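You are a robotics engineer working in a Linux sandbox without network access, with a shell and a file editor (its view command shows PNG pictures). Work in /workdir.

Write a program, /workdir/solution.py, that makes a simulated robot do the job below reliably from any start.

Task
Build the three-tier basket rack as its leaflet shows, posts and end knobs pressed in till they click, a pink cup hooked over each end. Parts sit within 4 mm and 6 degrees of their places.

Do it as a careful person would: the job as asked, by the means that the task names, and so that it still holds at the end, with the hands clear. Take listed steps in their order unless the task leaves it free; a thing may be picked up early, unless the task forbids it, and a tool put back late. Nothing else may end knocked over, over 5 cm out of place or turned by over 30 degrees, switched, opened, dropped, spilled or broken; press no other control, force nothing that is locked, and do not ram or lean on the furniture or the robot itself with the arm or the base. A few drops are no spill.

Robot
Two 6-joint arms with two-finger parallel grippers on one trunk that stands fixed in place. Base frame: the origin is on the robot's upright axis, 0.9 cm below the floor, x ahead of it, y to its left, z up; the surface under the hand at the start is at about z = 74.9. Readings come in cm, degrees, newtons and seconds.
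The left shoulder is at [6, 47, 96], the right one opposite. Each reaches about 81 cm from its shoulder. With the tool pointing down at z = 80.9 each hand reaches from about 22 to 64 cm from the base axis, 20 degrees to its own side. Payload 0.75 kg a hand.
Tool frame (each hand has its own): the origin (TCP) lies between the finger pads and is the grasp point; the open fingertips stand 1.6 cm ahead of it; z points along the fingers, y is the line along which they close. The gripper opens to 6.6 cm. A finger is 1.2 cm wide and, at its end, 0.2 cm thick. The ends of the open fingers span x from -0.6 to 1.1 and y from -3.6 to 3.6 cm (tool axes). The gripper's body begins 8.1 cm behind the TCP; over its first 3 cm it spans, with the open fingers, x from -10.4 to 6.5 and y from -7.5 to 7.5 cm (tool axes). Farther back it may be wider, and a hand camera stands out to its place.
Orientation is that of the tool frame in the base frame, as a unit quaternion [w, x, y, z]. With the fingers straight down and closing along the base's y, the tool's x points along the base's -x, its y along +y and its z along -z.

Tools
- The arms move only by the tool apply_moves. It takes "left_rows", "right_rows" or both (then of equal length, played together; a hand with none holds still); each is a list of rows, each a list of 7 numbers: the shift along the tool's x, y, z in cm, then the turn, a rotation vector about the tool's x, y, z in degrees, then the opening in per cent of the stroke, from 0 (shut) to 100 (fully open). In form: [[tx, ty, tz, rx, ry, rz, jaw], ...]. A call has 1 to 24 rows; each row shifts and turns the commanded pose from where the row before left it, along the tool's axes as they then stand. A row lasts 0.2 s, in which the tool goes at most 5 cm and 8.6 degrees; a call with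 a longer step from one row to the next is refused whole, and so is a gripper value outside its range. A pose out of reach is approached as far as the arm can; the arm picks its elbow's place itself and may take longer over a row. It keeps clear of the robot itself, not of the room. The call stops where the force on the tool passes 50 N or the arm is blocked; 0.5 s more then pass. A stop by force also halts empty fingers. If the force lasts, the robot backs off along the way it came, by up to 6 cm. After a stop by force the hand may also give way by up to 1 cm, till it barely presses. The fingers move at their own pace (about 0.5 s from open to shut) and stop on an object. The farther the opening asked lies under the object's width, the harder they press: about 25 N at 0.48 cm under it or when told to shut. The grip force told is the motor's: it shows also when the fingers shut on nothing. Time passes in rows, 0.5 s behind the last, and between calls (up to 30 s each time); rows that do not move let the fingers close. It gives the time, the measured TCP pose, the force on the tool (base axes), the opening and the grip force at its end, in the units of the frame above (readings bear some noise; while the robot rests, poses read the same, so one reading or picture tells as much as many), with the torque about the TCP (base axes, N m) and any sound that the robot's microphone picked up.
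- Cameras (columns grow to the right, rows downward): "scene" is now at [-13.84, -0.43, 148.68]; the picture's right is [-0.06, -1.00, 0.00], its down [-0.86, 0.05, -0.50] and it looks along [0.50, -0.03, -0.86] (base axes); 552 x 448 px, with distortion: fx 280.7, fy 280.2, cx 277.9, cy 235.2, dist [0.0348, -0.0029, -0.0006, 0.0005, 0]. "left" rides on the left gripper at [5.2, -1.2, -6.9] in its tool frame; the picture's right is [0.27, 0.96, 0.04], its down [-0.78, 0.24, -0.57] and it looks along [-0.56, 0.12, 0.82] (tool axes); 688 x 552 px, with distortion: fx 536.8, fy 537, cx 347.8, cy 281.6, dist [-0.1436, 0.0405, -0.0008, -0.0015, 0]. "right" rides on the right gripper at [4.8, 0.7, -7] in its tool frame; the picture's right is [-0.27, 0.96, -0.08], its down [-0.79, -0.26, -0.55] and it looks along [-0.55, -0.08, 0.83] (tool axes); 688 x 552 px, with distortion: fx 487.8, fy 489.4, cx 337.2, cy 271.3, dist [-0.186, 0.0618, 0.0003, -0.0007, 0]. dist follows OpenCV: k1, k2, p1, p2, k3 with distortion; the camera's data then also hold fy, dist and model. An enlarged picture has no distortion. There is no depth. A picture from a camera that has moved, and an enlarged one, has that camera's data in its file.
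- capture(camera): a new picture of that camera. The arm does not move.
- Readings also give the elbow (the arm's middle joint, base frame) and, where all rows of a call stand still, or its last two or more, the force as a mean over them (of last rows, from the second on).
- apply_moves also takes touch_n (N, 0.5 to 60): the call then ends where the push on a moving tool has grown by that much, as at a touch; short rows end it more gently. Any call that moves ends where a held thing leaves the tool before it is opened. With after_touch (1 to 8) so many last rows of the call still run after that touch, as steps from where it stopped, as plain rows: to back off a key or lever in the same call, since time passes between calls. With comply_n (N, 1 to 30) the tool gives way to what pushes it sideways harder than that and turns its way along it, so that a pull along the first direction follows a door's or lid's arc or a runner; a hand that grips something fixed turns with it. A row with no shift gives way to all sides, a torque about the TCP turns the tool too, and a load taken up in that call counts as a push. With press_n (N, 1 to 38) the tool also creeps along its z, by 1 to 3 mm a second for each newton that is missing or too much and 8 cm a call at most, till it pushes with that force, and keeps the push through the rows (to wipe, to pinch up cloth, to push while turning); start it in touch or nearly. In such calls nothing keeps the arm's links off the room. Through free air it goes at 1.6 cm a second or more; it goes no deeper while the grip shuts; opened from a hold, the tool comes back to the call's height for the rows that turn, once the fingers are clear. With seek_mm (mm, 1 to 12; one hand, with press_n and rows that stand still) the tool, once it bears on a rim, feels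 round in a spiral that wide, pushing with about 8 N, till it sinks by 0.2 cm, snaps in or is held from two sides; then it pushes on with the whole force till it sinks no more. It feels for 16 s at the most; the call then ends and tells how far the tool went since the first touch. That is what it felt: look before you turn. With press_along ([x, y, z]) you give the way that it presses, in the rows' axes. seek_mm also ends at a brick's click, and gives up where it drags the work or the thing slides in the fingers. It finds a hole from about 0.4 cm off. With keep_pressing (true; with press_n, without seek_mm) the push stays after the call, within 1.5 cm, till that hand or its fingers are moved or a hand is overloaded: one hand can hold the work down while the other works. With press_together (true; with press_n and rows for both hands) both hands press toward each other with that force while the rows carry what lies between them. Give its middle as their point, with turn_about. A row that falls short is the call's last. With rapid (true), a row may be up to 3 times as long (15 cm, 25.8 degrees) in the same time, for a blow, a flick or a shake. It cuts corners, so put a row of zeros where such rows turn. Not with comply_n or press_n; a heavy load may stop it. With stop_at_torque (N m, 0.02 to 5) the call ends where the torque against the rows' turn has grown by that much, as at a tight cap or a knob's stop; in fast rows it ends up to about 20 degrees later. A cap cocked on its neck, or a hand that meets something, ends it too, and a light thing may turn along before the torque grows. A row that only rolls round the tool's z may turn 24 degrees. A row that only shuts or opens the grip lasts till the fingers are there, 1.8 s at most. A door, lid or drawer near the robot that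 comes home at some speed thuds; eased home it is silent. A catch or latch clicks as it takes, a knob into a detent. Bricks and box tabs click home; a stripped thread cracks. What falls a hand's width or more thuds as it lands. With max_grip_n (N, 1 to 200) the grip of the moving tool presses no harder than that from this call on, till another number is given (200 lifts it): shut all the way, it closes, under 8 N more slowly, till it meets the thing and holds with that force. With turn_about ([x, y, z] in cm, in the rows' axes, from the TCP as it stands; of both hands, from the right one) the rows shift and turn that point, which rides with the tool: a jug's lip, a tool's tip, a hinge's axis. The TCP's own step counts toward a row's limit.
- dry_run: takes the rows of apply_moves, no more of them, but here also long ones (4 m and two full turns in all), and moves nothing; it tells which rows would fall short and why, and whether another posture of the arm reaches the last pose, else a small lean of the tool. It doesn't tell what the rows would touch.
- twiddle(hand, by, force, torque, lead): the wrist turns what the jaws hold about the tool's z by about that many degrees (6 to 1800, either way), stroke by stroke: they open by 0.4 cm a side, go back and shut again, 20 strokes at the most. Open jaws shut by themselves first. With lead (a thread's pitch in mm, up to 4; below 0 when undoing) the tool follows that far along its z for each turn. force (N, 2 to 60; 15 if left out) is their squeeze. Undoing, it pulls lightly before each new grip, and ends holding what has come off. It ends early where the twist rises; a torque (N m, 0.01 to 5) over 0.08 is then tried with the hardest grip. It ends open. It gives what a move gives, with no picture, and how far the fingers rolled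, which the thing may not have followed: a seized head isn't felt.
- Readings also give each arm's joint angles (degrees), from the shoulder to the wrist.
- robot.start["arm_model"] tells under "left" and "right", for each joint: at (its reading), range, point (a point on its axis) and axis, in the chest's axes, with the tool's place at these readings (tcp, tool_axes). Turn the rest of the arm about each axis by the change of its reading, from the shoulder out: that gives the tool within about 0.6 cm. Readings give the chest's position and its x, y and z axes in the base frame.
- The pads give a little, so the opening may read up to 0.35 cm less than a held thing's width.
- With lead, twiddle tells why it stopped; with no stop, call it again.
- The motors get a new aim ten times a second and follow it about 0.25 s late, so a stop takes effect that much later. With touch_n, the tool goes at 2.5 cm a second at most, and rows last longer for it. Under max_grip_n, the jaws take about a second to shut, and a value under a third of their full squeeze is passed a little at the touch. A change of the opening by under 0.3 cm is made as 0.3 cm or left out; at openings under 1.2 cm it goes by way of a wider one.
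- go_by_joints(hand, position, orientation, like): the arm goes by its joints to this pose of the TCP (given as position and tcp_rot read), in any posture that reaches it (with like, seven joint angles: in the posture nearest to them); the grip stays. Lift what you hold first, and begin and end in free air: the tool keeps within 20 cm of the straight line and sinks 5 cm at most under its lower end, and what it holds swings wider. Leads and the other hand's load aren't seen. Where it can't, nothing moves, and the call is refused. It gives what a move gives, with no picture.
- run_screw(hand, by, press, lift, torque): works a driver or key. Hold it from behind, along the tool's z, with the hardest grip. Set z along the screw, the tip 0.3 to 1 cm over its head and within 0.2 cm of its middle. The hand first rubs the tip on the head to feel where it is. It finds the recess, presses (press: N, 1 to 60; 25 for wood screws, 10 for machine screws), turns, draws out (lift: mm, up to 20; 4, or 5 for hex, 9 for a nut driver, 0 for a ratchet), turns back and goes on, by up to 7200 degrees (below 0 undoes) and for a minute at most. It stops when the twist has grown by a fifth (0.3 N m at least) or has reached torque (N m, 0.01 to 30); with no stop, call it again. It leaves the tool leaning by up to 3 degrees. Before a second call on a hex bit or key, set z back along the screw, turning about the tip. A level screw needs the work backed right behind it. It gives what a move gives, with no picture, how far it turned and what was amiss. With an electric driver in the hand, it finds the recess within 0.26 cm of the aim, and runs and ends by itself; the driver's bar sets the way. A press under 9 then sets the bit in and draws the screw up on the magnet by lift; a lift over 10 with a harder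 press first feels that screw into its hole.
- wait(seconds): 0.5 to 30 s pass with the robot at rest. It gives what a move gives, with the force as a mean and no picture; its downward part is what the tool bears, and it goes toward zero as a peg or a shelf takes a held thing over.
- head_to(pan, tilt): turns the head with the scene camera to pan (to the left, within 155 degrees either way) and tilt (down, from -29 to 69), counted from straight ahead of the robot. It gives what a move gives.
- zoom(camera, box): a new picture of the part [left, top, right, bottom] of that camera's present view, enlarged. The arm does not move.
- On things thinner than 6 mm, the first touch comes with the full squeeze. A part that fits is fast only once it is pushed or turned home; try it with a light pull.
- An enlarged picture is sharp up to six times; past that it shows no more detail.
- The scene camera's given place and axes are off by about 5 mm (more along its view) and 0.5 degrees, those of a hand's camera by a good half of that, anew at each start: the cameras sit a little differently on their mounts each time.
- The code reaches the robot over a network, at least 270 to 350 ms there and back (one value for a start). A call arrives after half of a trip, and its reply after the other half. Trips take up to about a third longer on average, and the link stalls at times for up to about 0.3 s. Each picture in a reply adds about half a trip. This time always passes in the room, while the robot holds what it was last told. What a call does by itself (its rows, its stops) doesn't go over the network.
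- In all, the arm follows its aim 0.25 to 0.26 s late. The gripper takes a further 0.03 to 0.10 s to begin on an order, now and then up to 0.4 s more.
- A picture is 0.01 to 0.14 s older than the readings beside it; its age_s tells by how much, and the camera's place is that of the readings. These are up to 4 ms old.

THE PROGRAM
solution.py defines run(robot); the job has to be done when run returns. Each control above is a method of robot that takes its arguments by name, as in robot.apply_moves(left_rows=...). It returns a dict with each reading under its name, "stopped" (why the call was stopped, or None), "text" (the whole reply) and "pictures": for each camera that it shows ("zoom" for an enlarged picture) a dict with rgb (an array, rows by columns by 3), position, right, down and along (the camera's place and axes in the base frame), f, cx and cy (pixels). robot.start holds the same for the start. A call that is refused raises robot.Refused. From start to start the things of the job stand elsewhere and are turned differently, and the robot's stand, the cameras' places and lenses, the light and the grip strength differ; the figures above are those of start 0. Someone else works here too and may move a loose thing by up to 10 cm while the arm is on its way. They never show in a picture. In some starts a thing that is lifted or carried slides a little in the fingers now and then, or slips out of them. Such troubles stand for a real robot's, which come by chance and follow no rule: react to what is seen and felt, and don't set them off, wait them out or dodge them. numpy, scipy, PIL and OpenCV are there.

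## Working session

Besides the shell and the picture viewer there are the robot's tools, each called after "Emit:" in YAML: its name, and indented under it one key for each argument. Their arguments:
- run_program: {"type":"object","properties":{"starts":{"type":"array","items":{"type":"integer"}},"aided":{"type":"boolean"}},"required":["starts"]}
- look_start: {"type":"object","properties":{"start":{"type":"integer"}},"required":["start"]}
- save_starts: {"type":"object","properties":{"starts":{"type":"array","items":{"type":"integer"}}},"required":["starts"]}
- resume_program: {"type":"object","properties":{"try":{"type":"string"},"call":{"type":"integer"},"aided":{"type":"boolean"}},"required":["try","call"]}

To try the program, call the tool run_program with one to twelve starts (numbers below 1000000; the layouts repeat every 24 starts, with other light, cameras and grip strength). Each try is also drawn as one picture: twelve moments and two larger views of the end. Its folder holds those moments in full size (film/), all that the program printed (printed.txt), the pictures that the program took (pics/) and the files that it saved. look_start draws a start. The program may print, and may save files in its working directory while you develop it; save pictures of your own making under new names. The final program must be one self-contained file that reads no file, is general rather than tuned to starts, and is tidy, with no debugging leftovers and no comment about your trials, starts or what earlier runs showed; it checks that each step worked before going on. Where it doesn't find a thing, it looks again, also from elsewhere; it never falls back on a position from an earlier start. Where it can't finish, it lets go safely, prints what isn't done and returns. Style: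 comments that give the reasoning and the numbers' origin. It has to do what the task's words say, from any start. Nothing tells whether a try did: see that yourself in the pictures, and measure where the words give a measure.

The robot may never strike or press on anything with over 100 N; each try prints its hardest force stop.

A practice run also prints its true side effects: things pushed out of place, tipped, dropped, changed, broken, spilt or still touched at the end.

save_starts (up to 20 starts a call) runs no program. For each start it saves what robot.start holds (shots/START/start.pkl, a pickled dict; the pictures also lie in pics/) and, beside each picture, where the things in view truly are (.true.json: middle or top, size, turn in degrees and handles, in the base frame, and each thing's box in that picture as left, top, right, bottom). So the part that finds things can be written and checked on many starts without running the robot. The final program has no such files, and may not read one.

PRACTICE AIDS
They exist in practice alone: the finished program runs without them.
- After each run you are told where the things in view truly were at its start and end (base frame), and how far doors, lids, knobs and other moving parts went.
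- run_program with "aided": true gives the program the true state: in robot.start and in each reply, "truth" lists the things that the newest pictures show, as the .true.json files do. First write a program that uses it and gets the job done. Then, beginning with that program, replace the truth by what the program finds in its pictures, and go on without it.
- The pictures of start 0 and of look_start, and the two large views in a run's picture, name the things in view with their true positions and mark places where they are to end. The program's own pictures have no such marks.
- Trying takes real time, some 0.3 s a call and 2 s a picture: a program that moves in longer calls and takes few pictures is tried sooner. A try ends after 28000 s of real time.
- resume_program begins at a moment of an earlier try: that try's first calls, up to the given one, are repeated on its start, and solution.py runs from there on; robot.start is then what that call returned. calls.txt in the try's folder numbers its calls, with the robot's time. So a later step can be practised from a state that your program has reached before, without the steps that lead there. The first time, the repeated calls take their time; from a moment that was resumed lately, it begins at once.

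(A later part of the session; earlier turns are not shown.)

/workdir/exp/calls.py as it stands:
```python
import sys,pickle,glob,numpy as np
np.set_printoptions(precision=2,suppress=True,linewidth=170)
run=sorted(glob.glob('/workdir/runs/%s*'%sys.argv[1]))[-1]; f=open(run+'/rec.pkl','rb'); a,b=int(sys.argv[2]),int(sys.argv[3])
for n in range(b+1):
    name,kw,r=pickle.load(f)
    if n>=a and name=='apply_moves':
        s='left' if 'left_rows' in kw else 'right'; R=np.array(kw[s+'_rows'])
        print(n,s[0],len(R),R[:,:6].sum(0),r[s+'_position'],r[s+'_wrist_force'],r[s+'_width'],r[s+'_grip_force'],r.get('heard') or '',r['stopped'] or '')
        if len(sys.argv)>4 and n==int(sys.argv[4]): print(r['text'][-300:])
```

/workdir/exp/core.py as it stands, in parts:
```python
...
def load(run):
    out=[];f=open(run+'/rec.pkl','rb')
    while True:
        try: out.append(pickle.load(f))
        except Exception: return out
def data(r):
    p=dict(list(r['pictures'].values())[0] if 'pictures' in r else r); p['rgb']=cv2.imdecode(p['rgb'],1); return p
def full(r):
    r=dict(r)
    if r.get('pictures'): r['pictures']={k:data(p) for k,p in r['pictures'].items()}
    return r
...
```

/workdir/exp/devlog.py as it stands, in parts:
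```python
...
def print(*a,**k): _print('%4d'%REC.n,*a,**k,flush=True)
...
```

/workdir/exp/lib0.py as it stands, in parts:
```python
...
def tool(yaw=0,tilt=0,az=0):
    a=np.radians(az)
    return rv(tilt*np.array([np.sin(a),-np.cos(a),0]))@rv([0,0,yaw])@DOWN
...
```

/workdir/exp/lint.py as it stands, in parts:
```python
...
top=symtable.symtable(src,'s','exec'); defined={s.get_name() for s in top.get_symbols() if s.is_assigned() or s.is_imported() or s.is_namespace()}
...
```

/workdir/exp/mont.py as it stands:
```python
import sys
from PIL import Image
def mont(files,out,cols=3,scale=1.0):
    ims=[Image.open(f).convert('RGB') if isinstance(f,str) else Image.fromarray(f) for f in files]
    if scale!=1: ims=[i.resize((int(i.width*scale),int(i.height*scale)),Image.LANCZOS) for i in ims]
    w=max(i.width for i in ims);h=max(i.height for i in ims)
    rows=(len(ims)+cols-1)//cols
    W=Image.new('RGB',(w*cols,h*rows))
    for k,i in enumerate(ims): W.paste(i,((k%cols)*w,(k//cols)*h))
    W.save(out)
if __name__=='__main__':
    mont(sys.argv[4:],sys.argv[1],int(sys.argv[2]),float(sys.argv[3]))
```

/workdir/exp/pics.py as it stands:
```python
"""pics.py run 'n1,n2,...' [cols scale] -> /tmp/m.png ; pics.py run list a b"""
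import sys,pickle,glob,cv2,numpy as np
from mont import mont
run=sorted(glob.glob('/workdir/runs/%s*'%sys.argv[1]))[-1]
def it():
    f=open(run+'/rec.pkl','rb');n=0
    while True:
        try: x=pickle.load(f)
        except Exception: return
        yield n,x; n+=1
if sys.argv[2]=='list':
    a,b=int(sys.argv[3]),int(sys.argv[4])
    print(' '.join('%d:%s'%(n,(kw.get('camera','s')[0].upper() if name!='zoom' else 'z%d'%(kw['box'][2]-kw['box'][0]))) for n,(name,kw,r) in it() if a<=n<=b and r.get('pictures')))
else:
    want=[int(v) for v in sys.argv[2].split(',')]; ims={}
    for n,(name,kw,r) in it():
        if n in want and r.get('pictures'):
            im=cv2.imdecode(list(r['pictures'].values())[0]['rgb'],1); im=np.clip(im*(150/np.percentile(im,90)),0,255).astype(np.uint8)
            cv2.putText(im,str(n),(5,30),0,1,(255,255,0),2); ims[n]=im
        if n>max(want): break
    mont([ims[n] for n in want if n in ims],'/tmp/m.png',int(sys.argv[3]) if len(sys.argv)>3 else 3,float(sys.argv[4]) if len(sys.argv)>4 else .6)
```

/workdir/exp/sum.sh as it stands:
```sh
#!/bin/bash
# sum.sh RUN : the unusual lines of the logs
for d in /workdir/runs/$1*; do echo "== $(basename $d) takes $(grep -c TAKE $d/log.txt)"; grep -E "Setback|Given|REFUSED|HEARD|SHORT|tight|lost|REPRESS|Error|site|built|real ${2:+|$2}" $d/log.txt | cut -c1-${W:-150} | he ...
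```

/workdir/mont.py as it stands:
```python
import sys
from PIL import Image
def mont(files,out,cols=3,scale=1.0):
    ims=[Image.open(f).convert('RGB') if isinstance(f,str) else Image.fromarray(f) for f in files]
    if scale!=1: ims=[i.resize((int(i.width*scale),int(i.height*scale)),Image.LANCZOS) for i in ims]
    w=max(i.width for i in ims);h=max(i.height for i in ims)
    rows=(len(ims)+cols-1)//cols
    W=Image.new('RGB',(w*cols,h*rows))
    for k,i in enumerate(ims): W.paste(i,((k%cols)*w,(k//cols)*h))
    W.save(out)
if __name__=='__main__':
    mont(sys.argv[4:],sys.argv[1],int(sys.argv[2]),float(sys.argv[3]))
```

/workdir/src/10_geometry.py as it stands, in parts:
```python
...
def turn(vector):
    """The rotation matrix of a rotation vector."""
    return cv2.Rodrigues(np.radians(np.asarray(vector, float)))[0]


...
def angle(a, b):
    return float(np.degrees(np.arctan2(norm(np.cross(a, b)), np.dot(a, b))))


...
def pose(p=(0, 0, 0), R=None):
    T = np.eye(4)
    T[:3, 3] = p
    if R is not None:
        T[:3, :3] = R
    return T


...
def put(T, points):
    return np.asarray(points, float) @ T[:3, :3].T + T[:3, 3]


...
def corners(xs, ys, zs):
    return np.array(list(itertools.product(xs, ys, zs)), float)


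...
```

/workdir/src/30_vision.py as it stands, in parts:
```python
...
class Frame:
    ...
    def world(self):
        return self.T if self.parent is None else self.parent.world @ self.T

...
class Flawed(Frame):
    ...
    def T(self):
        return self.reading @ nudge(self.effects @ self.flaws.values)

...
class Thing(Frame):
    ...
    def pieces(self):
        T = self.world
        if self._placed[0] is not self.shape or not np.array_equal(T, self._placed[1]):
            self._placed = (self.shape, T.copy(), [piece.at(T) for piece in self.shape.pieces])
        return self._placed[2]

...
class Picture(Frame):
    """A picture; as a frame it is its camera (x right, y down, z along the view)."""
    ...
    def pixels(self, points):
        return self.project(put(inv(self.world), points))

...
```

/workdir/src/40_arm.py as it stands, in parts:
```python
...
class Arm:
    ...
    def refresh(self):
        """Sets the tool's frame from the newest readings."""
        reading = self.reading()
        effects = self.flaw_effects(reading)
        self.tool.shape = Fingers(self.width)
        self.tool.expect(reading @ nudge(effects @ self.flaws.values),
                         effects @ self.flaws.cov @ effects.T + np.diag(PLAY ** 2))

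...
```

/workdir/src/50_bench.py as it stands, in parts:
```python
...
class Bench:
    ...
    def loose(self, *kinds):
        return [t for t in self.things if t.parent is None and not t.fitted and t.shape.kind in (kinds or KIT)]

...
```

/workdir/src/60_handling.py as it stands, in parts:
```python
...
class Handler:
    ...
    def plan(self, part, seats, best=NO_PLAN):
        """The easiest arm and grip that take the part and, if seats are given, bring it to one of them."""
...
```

View /tmp/m.png

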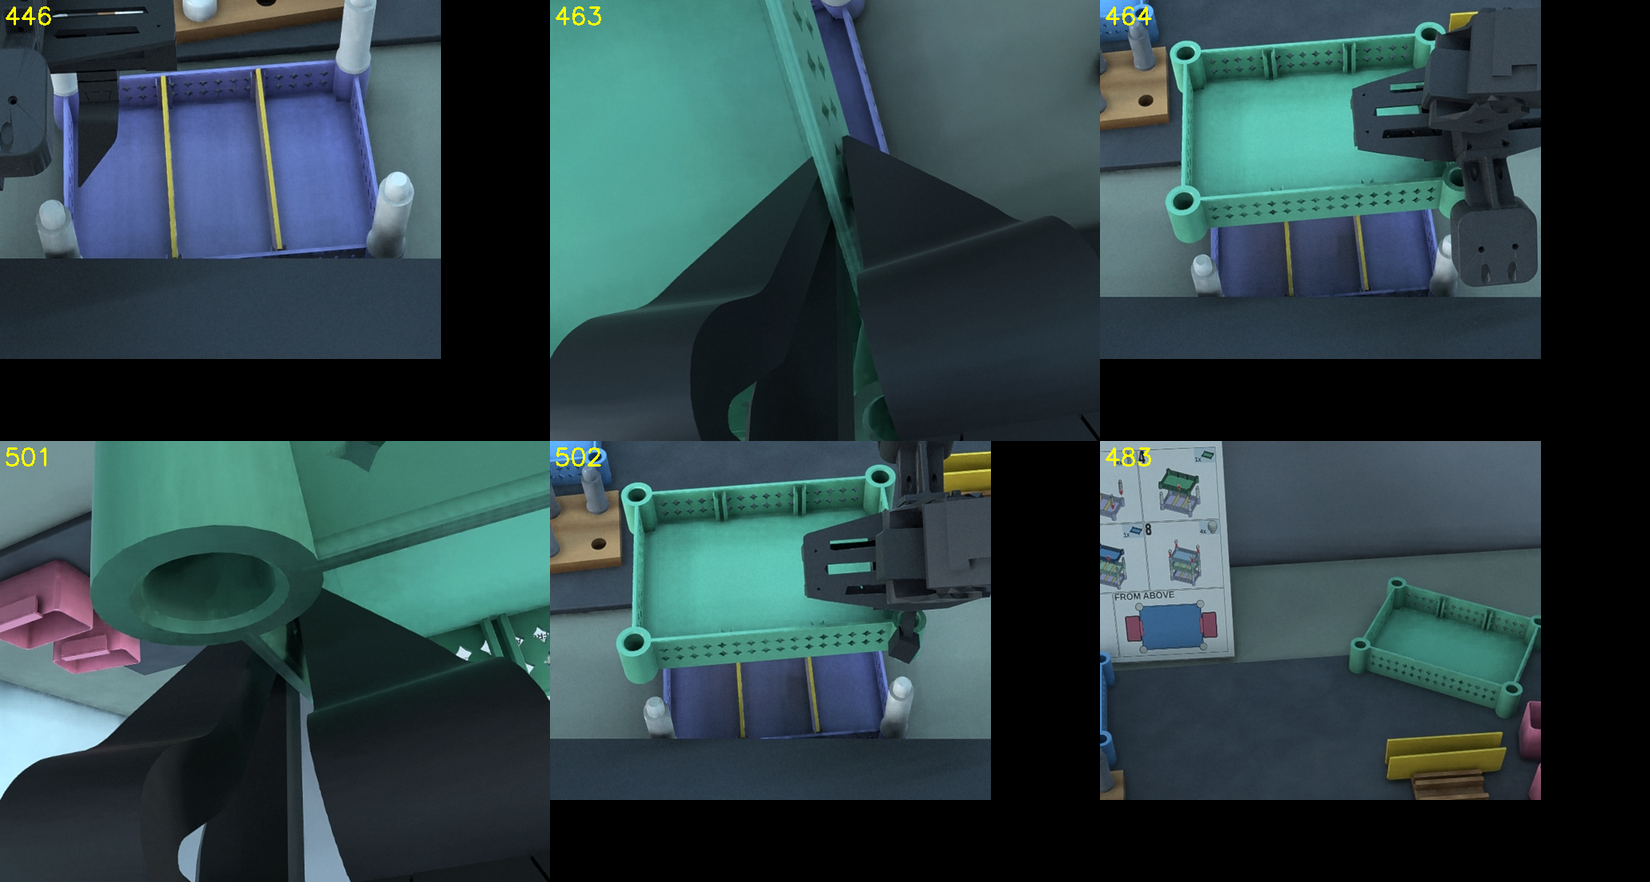

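```bash
cd /workdir
cat >> exp/core.py <<'EOF'
import io
class _U(pickle.Unpickler):
    def persistent_load(s,p): return globals().get(p[1]) if p[0]=='g' else None
def rundir(r): return sorted(glob.glob('/workdir/runs/%s*'%r),key=lambda p:-len(p))[-1]
def ck(run,n=None):
    """the last checkpoint at or before call n"""
    f=open(rundir(run)+'/ck.pkl','rb'); best=None
    while True:
        try: k,b=pickle.load(f)
        except EOFError: break
        if n is None or k<=n: best=(k,b)
    print('checkpoint',best[0]); return _U(io.BytesIO(best[1])).load()
def replies(run,ns):
    f=open(rundir(run)+'/rec.pkl','rb'); out={}
    for n in range(max(ns)+1):
        x=pickle.load(f)
        if n in ns: out[n]=full(x[2])
    return [out[n] for n in ns]
EOF
cat > exp/t18.py <<'EOF'
from core import *
for run in('014_start4','014_start7'):
    b=ck(run); B=b.bench; H=b.handler
    for t in B.loose('divider','cup'): print(t.shape.kind,t.middle,round(angle(t.T[:3,2],Z)),t.sunk,'take',H.plan(t,[]).cost,'all',H.plan(t,b.seats).cost if t.shape.kind=='divider' else '')
    print(B.table,[s.world[:3,3] for s in b.seats])
EOF
python3 exp/t18.py; awk '$1>=19 && $1<=22' runs/014_start4/log.txt;  awk '$1>=243 && $1<=283' runs/014_start7/log.txt | cut -c1-160; python3 exp/pics.py 014_start7 list 243 283;  python3 exp/pics.py 014_start4 list 180 200
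```

```text
checkpoint 212
cup [ 44.37 -39.45  77.62] 0 False take 0.076117838031969 all 
cup [ 52.55 -40.47  77.48] 0 False take 0.09627275145911424 all 
divider [ 46.08 -25.48  77.31] 0 True take 0.1097224366887492 all 0.19822975333684928
divider [ 48.45 -26.52  77.33] 0 True take 0.10817187762584635 all 0.18004033504245537
divider [ 54.52 -26.96  77.3 ] 0 True take 0.02596927225925272 all 0.05278575945411137
divider [ 55.7  -31.65  74.77] 90 False take 6.0 all 6.0
73.74901091446984 [array([27.4 , -1.25, 76.94]), array([27.51,  5.71, 76.94])]
checkpoint 301
cup [ 40.47 -37.69  77.97] 0 False take 0.008434773956899767 all 
cup [ 50.03 -38.74  78.04] 0 False take 0.019622334288059044 all 
divider [26.49  5.67 76.95] 2 False take 0.0495521867437001 all 0.06746567965215693
divider [ 50.76 -25.2   77.7 ] 0 True take 0.02829513899981147 all 0.5018481692371838
divider [ 51.2  -24.73  75.31] 91 False take 6.0 all 6.0
74.31712660713711 [array([26.49,  5.59, 77.2 ])]
  19    ? purple 0.79 [57.29 -6.06 79.14] 1
  20 purple [58.86 -6.34 79.91] 0.88 1.0435718965707268
  20    ? green 0.75 [ 67.27 -42.39  77.17] 0
  21 green [ 67.36 -42.57  79.09] 0.91 1.0435718965707268
  21    ? blue 0.75 [67.31 19.34 77.23] 0
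  22 blue [67.34 19.27 79.18] 0.86 1.0435718965707268
 244    seen [ 0.03 -0.11 -0.  ] [ 0.18 -0.14 -0.05] [(1.0, 69), (0.97, 97)]
 248    at pick [-0.13 -0.02 -0.02] [-0.3   0.38 -0.08] [-9.9 -7.4  4.7]
 249    shut 0.17 0.28
 250    lifted [-0.22 -0.12  1.59] [-0.29  0.04 -0.28] [ 2.1  1.5 -9.5]
 254    rack [-0.   -0.01  0.    0.   -0.   -0.07] [(0.99, 98), (0.83, 303)]
 254    held [-0.   -0.02  0.05 -0.11  0.14  0.18] [(1.0, 38)] tool [ 0.01  0.05 -0.01 -0.01  0.01  0.02]
 257    rack [ 0.    0.01  0.    0.   -0.    0.02] [(0.98, 59), (0.79, 281)]
 257    held [-0.   -0.03  0.07 -0.16  0.03  0.04] [(1.0, 37)] tool [ 0.05  0.04 -0.01  0.    0.01 -0.  ]
 259    aligned 2 [0.07 3.87] 0.61 [0.8 4.7 4.2]
 260      down [0.08 3.63] -0.21 0.7 0
 261      down [0.05 3.08] -0.11 0.5 0
 262      down [0.06 2.62] -0.1 0.4 0
 263      down [0.09 1.63] -0.11 0.5 0
 264      down [0.09 0.55] -0.04 0.0 0
 265      down [0.16 0.19] 0.07 1.2 0
 266      down [0.31 0.17] -0.23 2.2 0
 267      down [0.33 0.15] -0.02 3.0 0
 268      down [0.23 0.16] -0.7 4.3 0
 273    rack [ 0.21 -0.03  0.    0.    0.   -0.28] [(0.93, 91), (0.79, 295)]
 273    seated [ 0.29  0.53 -0.48  0.33  0.17  0.17] [(0.0, 47)]
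 273 Setback: the divider does not sit in its place
 283    lost divider [ 48.19 -24.06  77.6 ]
 283    ? divider 0.82 [ 51.2  -24.73  75.31] 91
 283 Setback: no grip brings the divider to its place
243:R 244:z92 253:R 254:z92 256:R 257:z92 272:R 273:z92 278:z138 279:z138 280:z138 281:z138 282:z138 283:z138
180:R 183:R 185:R 187:R 189:z138 190:z138 191:z138 192:z138 193:z138 194:z138 195:z138 196:z138 197:z138 198:z138 199:z138 200:z138
```

```bash
cd /workdir && python3 exp/pics.py 014_start7 243,244,273,282 4 0.7; cp /tmp/m.png /tmp/a.png;  python3 exp/pics.py 014_start4 193,191,189 4 0.7; python3 mont.py /tmp/m.png 1 1 /tmp/a.png /tmp/m.png; awk '$1>=60 && $1<=82' runs/014_start4/log.txt | cut -c1-100
```

```text
  61 right cal [-0.01 -0.   -0.02  0.02  0.01 -0.  ] [0.72, 0.94] 1.045
  63 right cal [-0.01 -0.01 -0.01  0.01 -0.   -0.  ] [0.83, 0.97] 1.0452
  65 right cal [-0.    0.01  0.   -0.   -0.   -0.  ] [0.92] 1.0452
  72 verge [42.89 -0.08 73.79] -1.1326258865153567 [(1.0, 150)]
  72 mat ends -46.0 33.25
  74 verge [16.79  0.1  73.79] 177.4091888469673 [(0.6, 96)]
  77    lost blue [52.68 18.65 77.02]
  77    ? blue 0.93 [67.49 19.01 76.84] 0
  77    ? cup 0.83 [ 44.37 -39.47  77.62] 0
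  77    ? cup 0.76 [ 52.55 -40.49  77.48] 0
  77    ? divider 0.98 [ 46.09 -25.49  77.31] 0
  77    ? divider 1.0 [ 48.45 -26.53  77.33] 0
  77    ? divider 0.85 [ 54.52 -26.97  77.3 ] 0
  77    ? divider 0.73 [ 55.71 -31.66  74.77] 90
  77    ? long post 1.0 [48.85 11.31 80.12] 0
  77    ? long post 0.99 [48.32 16.71 80.13] 0
  77    ? long post 0.99 [53.76 17.22 80.12] 0
  77    ? long post 1.0 [54.26 11.8  80.12] 0
  77    ? short post 0.99 [47.3  27.55 78.97] 0
  77    ? short post 0.99 [47.81 22.12 78.99] 0
  77    ? short post 1.0 [53.21 22.63 78.98] 0
  77    ? short post 0.99 [52.71 28.05 78.97] 0
  77    ? knob 1.0 [45.91 -3.78 76.77] 0
  77    ? knob 1.0 [46.01  1.45 76.78] 0
  77    ? knob 0.99 [45.81 -9.01 76.77] 0
  77    ? knob 1.0 [46.32  6.22 76.38] 93
  82 studied [46.53  6.25 76.14] 93 29 0.97 0 3
  82 site [27.45  2.   78.81] strip 26.1 spare 8.9
  82 TAKE knob t=178.9 left cost 0.67 open 4.6 tilt 24 [46.01  1.45 76.78] -> [25.95 27.03 75.25] [-
```

View /tmp/m.png

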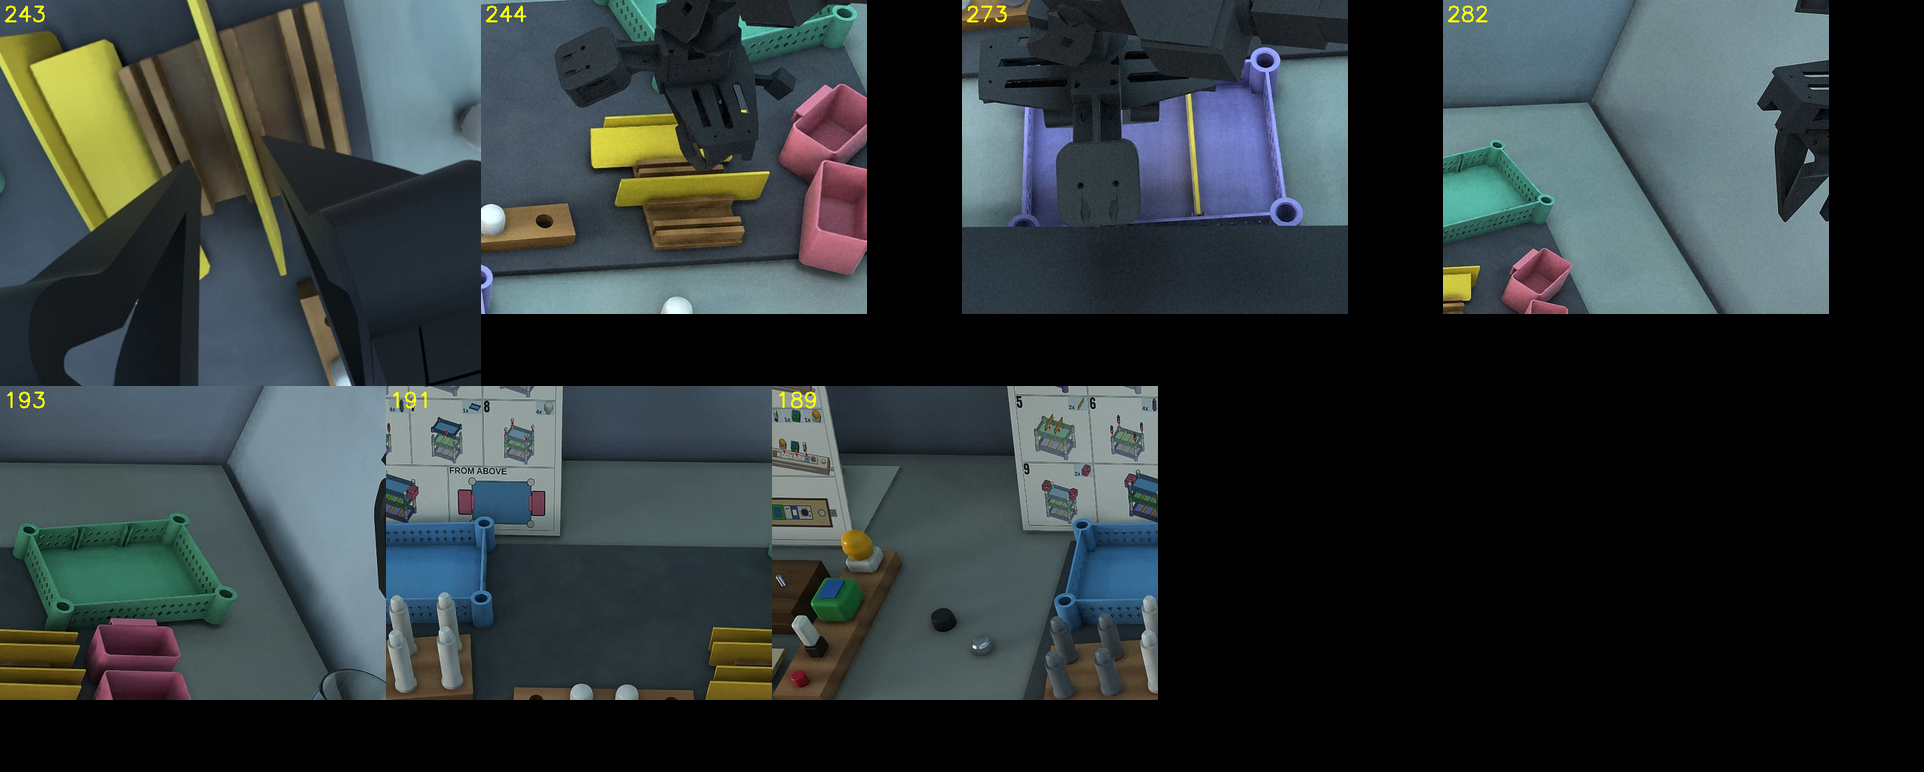

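```bash
cd /workdir && cat > exp/t19.py <<'EOF'
from core import *
ims=[]
for run,ns in(('014_start7',[244,273]),('014_start6',[464,446]),('014_start2',[749,882])):
    b=ck(run); B=b.bench
    for n,r,r0 in zip(ns,replies(run,ns),replies(run,[n-2 for n in ns])):
        B.link.state=r0
        p=Picture(r['pictures']['zoom'],B.head.view); im=np.clip(255*(p.rgb/200)**.55,0,255).astype(np.uint8)
        for a in B.arms:
            a.refresh()
            for pc in a.body.pieces+a.tool.pieces[2:]:
                cv2.polylines(im,[cv2.convexHull(p.pixels(pc.points).astype(np.int32))],True,(255,0,0),1)
            pts=put(pose([-8.6,0,-11.7],turn(Y*25)),corners((-2.2,2.2),(-2.2,2.2),(-1.5,1.5)))
            cv2.polylines(im,[cv2.convexHull(p.pixels(put(a.tool.T,pts)).astype(np.int32))],True,(0,255,0),1)
        ims.append(im)
mont(ims,'/tmp/m.png',3,.8)
EOF
python3 exp/t19.py >/dev/null; awk '$1>=66 && $1<=118' runs/014_start6/log.txt | grep -vE "(1\.0|0\.9[0-9]) \[" | cut -c1-90
```

```text
  67 verge [38.22 -0.08 74.15] 5.758483080089408 [(1.0, 150)]
  67 mat ends -40.0 42.5
  69 verge [17.48 -0.01 74.15] -179.76220297038896 [(0.87, 124)]
  72    ? cup 0.81 [ 45.55 -31.58  77.97] 0
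  72    ? cup 0.81 [ 54.44 -31.61  77.85] 0
  72    ? short post 0.77 [ 72.56 -54.71  75.81] 106
  72    ? short post 0.77 [ 78.22 -54.71  75.3 ] 90
  72    ? short post 0.76 [ 58.97 -56.63  75.32] 88
  72    ? short post 0.72 [ 63.32 -55.71  75.93] 74
  72    ? short post 0.72 [ 55.04 -56.43  75.92] 73
  72    ? short post 0.71 [ 52.45 -57.14  75.47] 85
  72    ? short post 0.71 [ 65.13 -55.7   75.73] 111
  72    ? short post 0.7 [ 75.17 -54.5   75.93] 70
  72    ? short post 0.7 [38.23 -1.78 76.07] 105
  78 studied [39.04 -2.39 75.14] 79 105 0.49 3.6 3
  78    ? short post 0.7 [ 35.61 -58.39  75.93] 72
  78    ? short post 0.69 [ 40.41 -33.02  77.65] 35
  83 studied [ 41.08 -33.39  76.76] 35 -165 0.36 3.6 3
  83    ? short post 0.68 [ 62.05 -55.83  75.89] 75
  83    ? short post 0.67 [38.01  0.26 75.93] 105
  88 studied [38.72 -0.17 75.2 ] 102 -76 0.48 3.6 3
  94 studied [32.2  20.04 75.36] 96 -58 0.97 0 3
 101    ? short post 0.87 [ 78.22 -54.16  75.94] 73
 101    ? short post 0.79 [ 54.64 -56.52  76.  ] 73
 101    ? short post 0.77 [ 64.76 -56.    75.24] 92
 101    ? short post 0.76 [ 63.05 -55.62  76.08] 68
 101    ? short post 0.74 [ 77.54 -54.94  75.1 ] 96
 101    ? short post 0.74 [ 63.49 -56.33  75.1 ] 96
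 101    ? short post 0.72 [ 40.39 -32.79  77.62] 35
 105 studied [ 41.17 -33.16  76.58] 35 -168 0.35 3.6 3
 105    ? short post 0.71 [38.45 -2.5  75.95] 74
 110 studied [39.09 -2.51 75.03] 80 105 0.53 3.6 3
 110    ? short post 0.71 [ 59.77 -56.5   75.28] 90
 110    ? short post 0.71 [ 61.66 -56.34  75.28] 89
 110    ? short post 0.7 [ 74.08 -55.17  75.18] 91
 110    ? short post 0.69 [ 52.33 -57.19  75.4 ] 85
 110    ? short post 0.69 [37.62  0.81 76.19] 69
 115 studied [38.76  0.09 75.09] 111 -70 0.42 3.6 3
 118 site [27.31  1.98 78.8 ] strip 20.6 spare 4.7
 118 TAKE knob t=309.5 left cost 3.30 open 3.2 tilt 28 [32.2  20.04 75.36] -> [28.78 27.55
```

View /tmp/m.png

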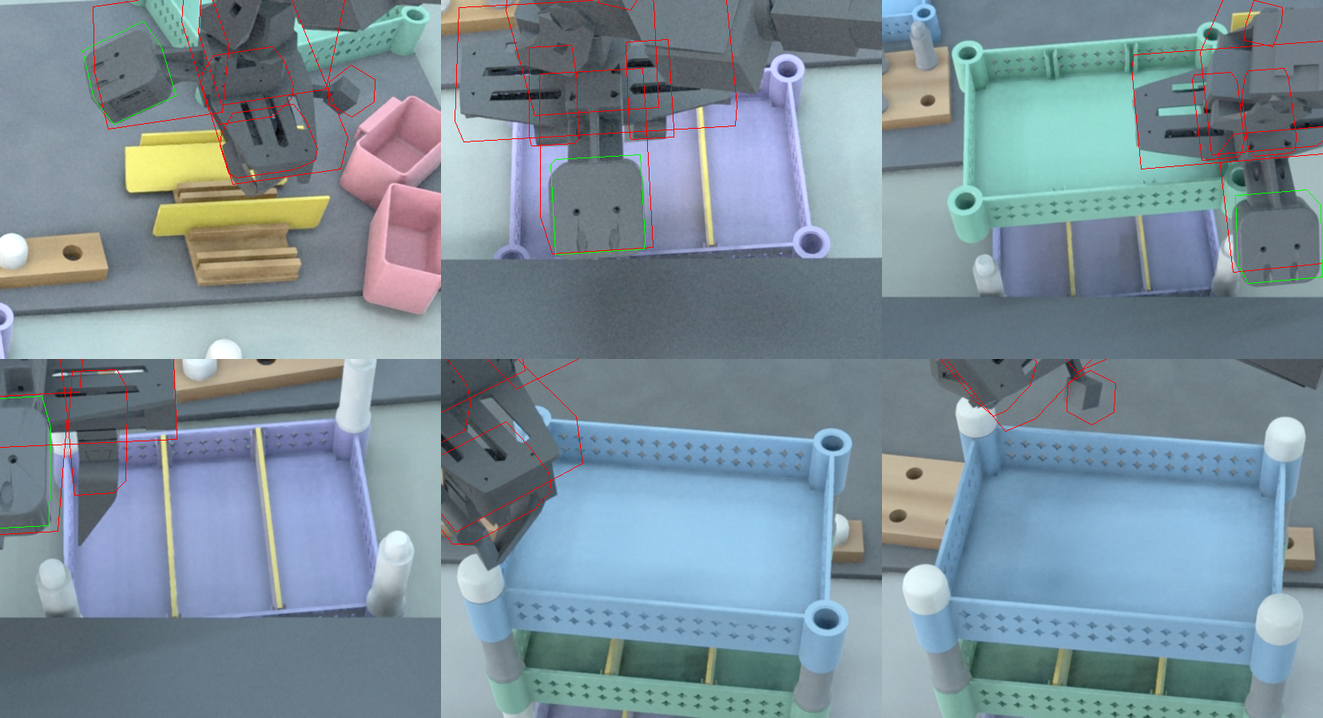

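```bash
cd /workdir && cat > /tmp/q.py <<'EOF'
import json,glob,numpy as np
np.set_printoptions(precision=1,suppress=True,linewidth=150)
for s in range(24):
    D={}
    for f in glob.glob(f'shots/{s}/pics/*.true.json'):
        j=json.load(open(f)); j=j['things'] if isinstance(j,dict) and 'things' in j else j
        for t in j:
            if 'divider' in t['name']: D[tuple(t['middle'])]=t
    P=np.array(list(D)); k=[k for k in t if 'turn' in k][0]; yaw=np.array([t[k] for t in D.values()]); a=np.radians(yaw[0])
    L=P[:,:2]@np.array([[np.cos(a),-np.sin(a)],[np.sin(a),np.cos(a)]]); o=np.argsort(L[:,1])
    print(s,np.diff(L[o,1]),L[o,0]-np.median(L[:,0]),P[o,2]-P[:,2].max(),(yaw[o]-yaw[0]+90)%180-90)
EOF
python3 /tmp/q.py 2>&1 | tail -26
```

```text
Traceback (most recent call last):
  File "/tmp/q.py", line 8, in <module>
    if 'divider' in t['name']: D[tuple(t['middle'])]=t
                                       ~^^^^^^^^^^
KeyError: 'middle'
```

```bash
cd /workdir && python3 -c "
import json,glob
j=json.load(open(glob.glob('shots/4/pics/*scene*.true.json')[0])); j=j['things'] if isinstance(j,dict) else j
print([t for t in j if 'divider' in t['name']][0])"
```

```text
{'name': 'yellow divider', 'centre': [55.1, -27.1, 77.4], 'size': [14.2, 0.3, 4.0], 'yaw': -93.0, 'tilt': 0, 'foot_top_z': [75.4, 79.4], 'box': [319, 186, 363, 194]}
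```

```bash
cd /workdir && sed -i "s/'middle'/'centre'/; s/k=\[k for k in t if 'turn' in k\]\[0\]/k='yaw'/; s/P\[o,2\]-P\[:,2\].max(),/[t['tilt'] for t in D.values()],/" /tmp/q.py && python3 /tmp/q.py | sed 's/  */ /g'
```

```text
0 [4.9 3.3 2. ] [ 0.1 -2.3 -0.1 0.1] [0, 0, 0, 0] [0. 3. 0. 0.]
1 [2.3 3.3 5. ] [ 0. -0.7 0.3 -0. ] [0, 0, 0, 0] [0. 0. 6. 0.]
2 [3.8 3.8 3.8] [-0.1 0. -0. 0.1] [0, 0, 0, 0] [0. 0. 0. 0.]
3 [1.9 4.9 1.8] [ 0.2 -0.2 -0.2 0.2] [0, 0, 0, 0] [3. 2. 3. 0.]
4 [2.4 3.8 2.2] [-0.9 0. -0. 0.1] [0, 0, 0, 0] [0. 1. 1. 0.]
5 [3.6 3.5 3.6] [-0. -0. 0. 0.] [0, 0, 0, 0] [0. 0. 0. 0.]
6 [3.4 4.9 2.1] [-0. 0. -0.1 0.1] [0, 0, 0, 0] [ 0. -1. 0. 0.]
7 [2.3 4.5 3.4] [-0. 1.4 -0. 0. ] [0, 0, 0, 0] [ 0. -1. 0. 0.]
8 [3.4 2.4 4.7] [-0.1 -0. 0.5 0. ] [0, 0, 0, 0] [0. 0. 2. 0.]
9 [3.7 5.1 2.6] [ 0.1 0. -1.6 -0. ] [0, 0, 0, 0] [0. 0. 2. 0.]
10 [5.1 2.3 3.7] [ 0. 0.2 -0. -0. ] [0, 0, 0, 0] [ 0. -5. 0. 0.]
11 [4.9 2. 3.4] [-0. -1.5 0. 0. ] [0, 0, 0, 0] [ 0. -4. 0. 0.]
12 [3.7 3.8 3.7] [ 0. 0. -0. -0.] [0, 0, 0, 0] [0. 0. 0. 0.]
13 [3.3 3.3 3.4] [0. 0. 0. 0.] [0, 0, 0, 0] [0. 0. 0. 0.]
14 [3.7 3.7 3.7] [ 0. -0. -0. 0.1] [0, 0, 0, 0] [0. 0. 0. 0.]
15 [4.9 1.8 1.9] [0. 0. 0. 0.4] [0, 0, 0, 0] [ 0. 1. 0. -2.]
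16 [3.7 3.6 3.6] [-0. -0. 0. 0.] [0, 0, 0, 0] [0. 0. 0. 0.]
17 [3.4 3.4 3.4] [ 0. 0. -0. -0.] [0, 0, 0, 0] [0. 0. 0. 0.]
18 [3.6 4.8 2.5] [-0. -0. 1. 0.] [0, 0, 0, 0] [0. 0. 1. 0.]
19 [2.6 2.4 2.5] [ 0.7 0.1 -0.1 -1. ] [0, 0, 0, 0] [ 4. -2. 1. 0.]
20 [3.4 1.7 5.2] [ 0. -0. 0.2 -0. ] [0, 0, 0, 0] [ 0. 0. -1. 0.]
21 [2.2 3.6 2.4] [-0.3 -0. 0. 1.1] [0, 0, 0, 0] [-1. -1. -1. 0.]
22 [2.4 5.2 2.6] [ 0.1 -0.4 -0.1 1.2] [0, 0, 0, 0] [ 1. -1. 1. 0.]
23 [3.4 3.4 3.4] [ 0. -0. 0. -0.] [0, 0, 0, 0] [0. 0. 0. 0.]
```

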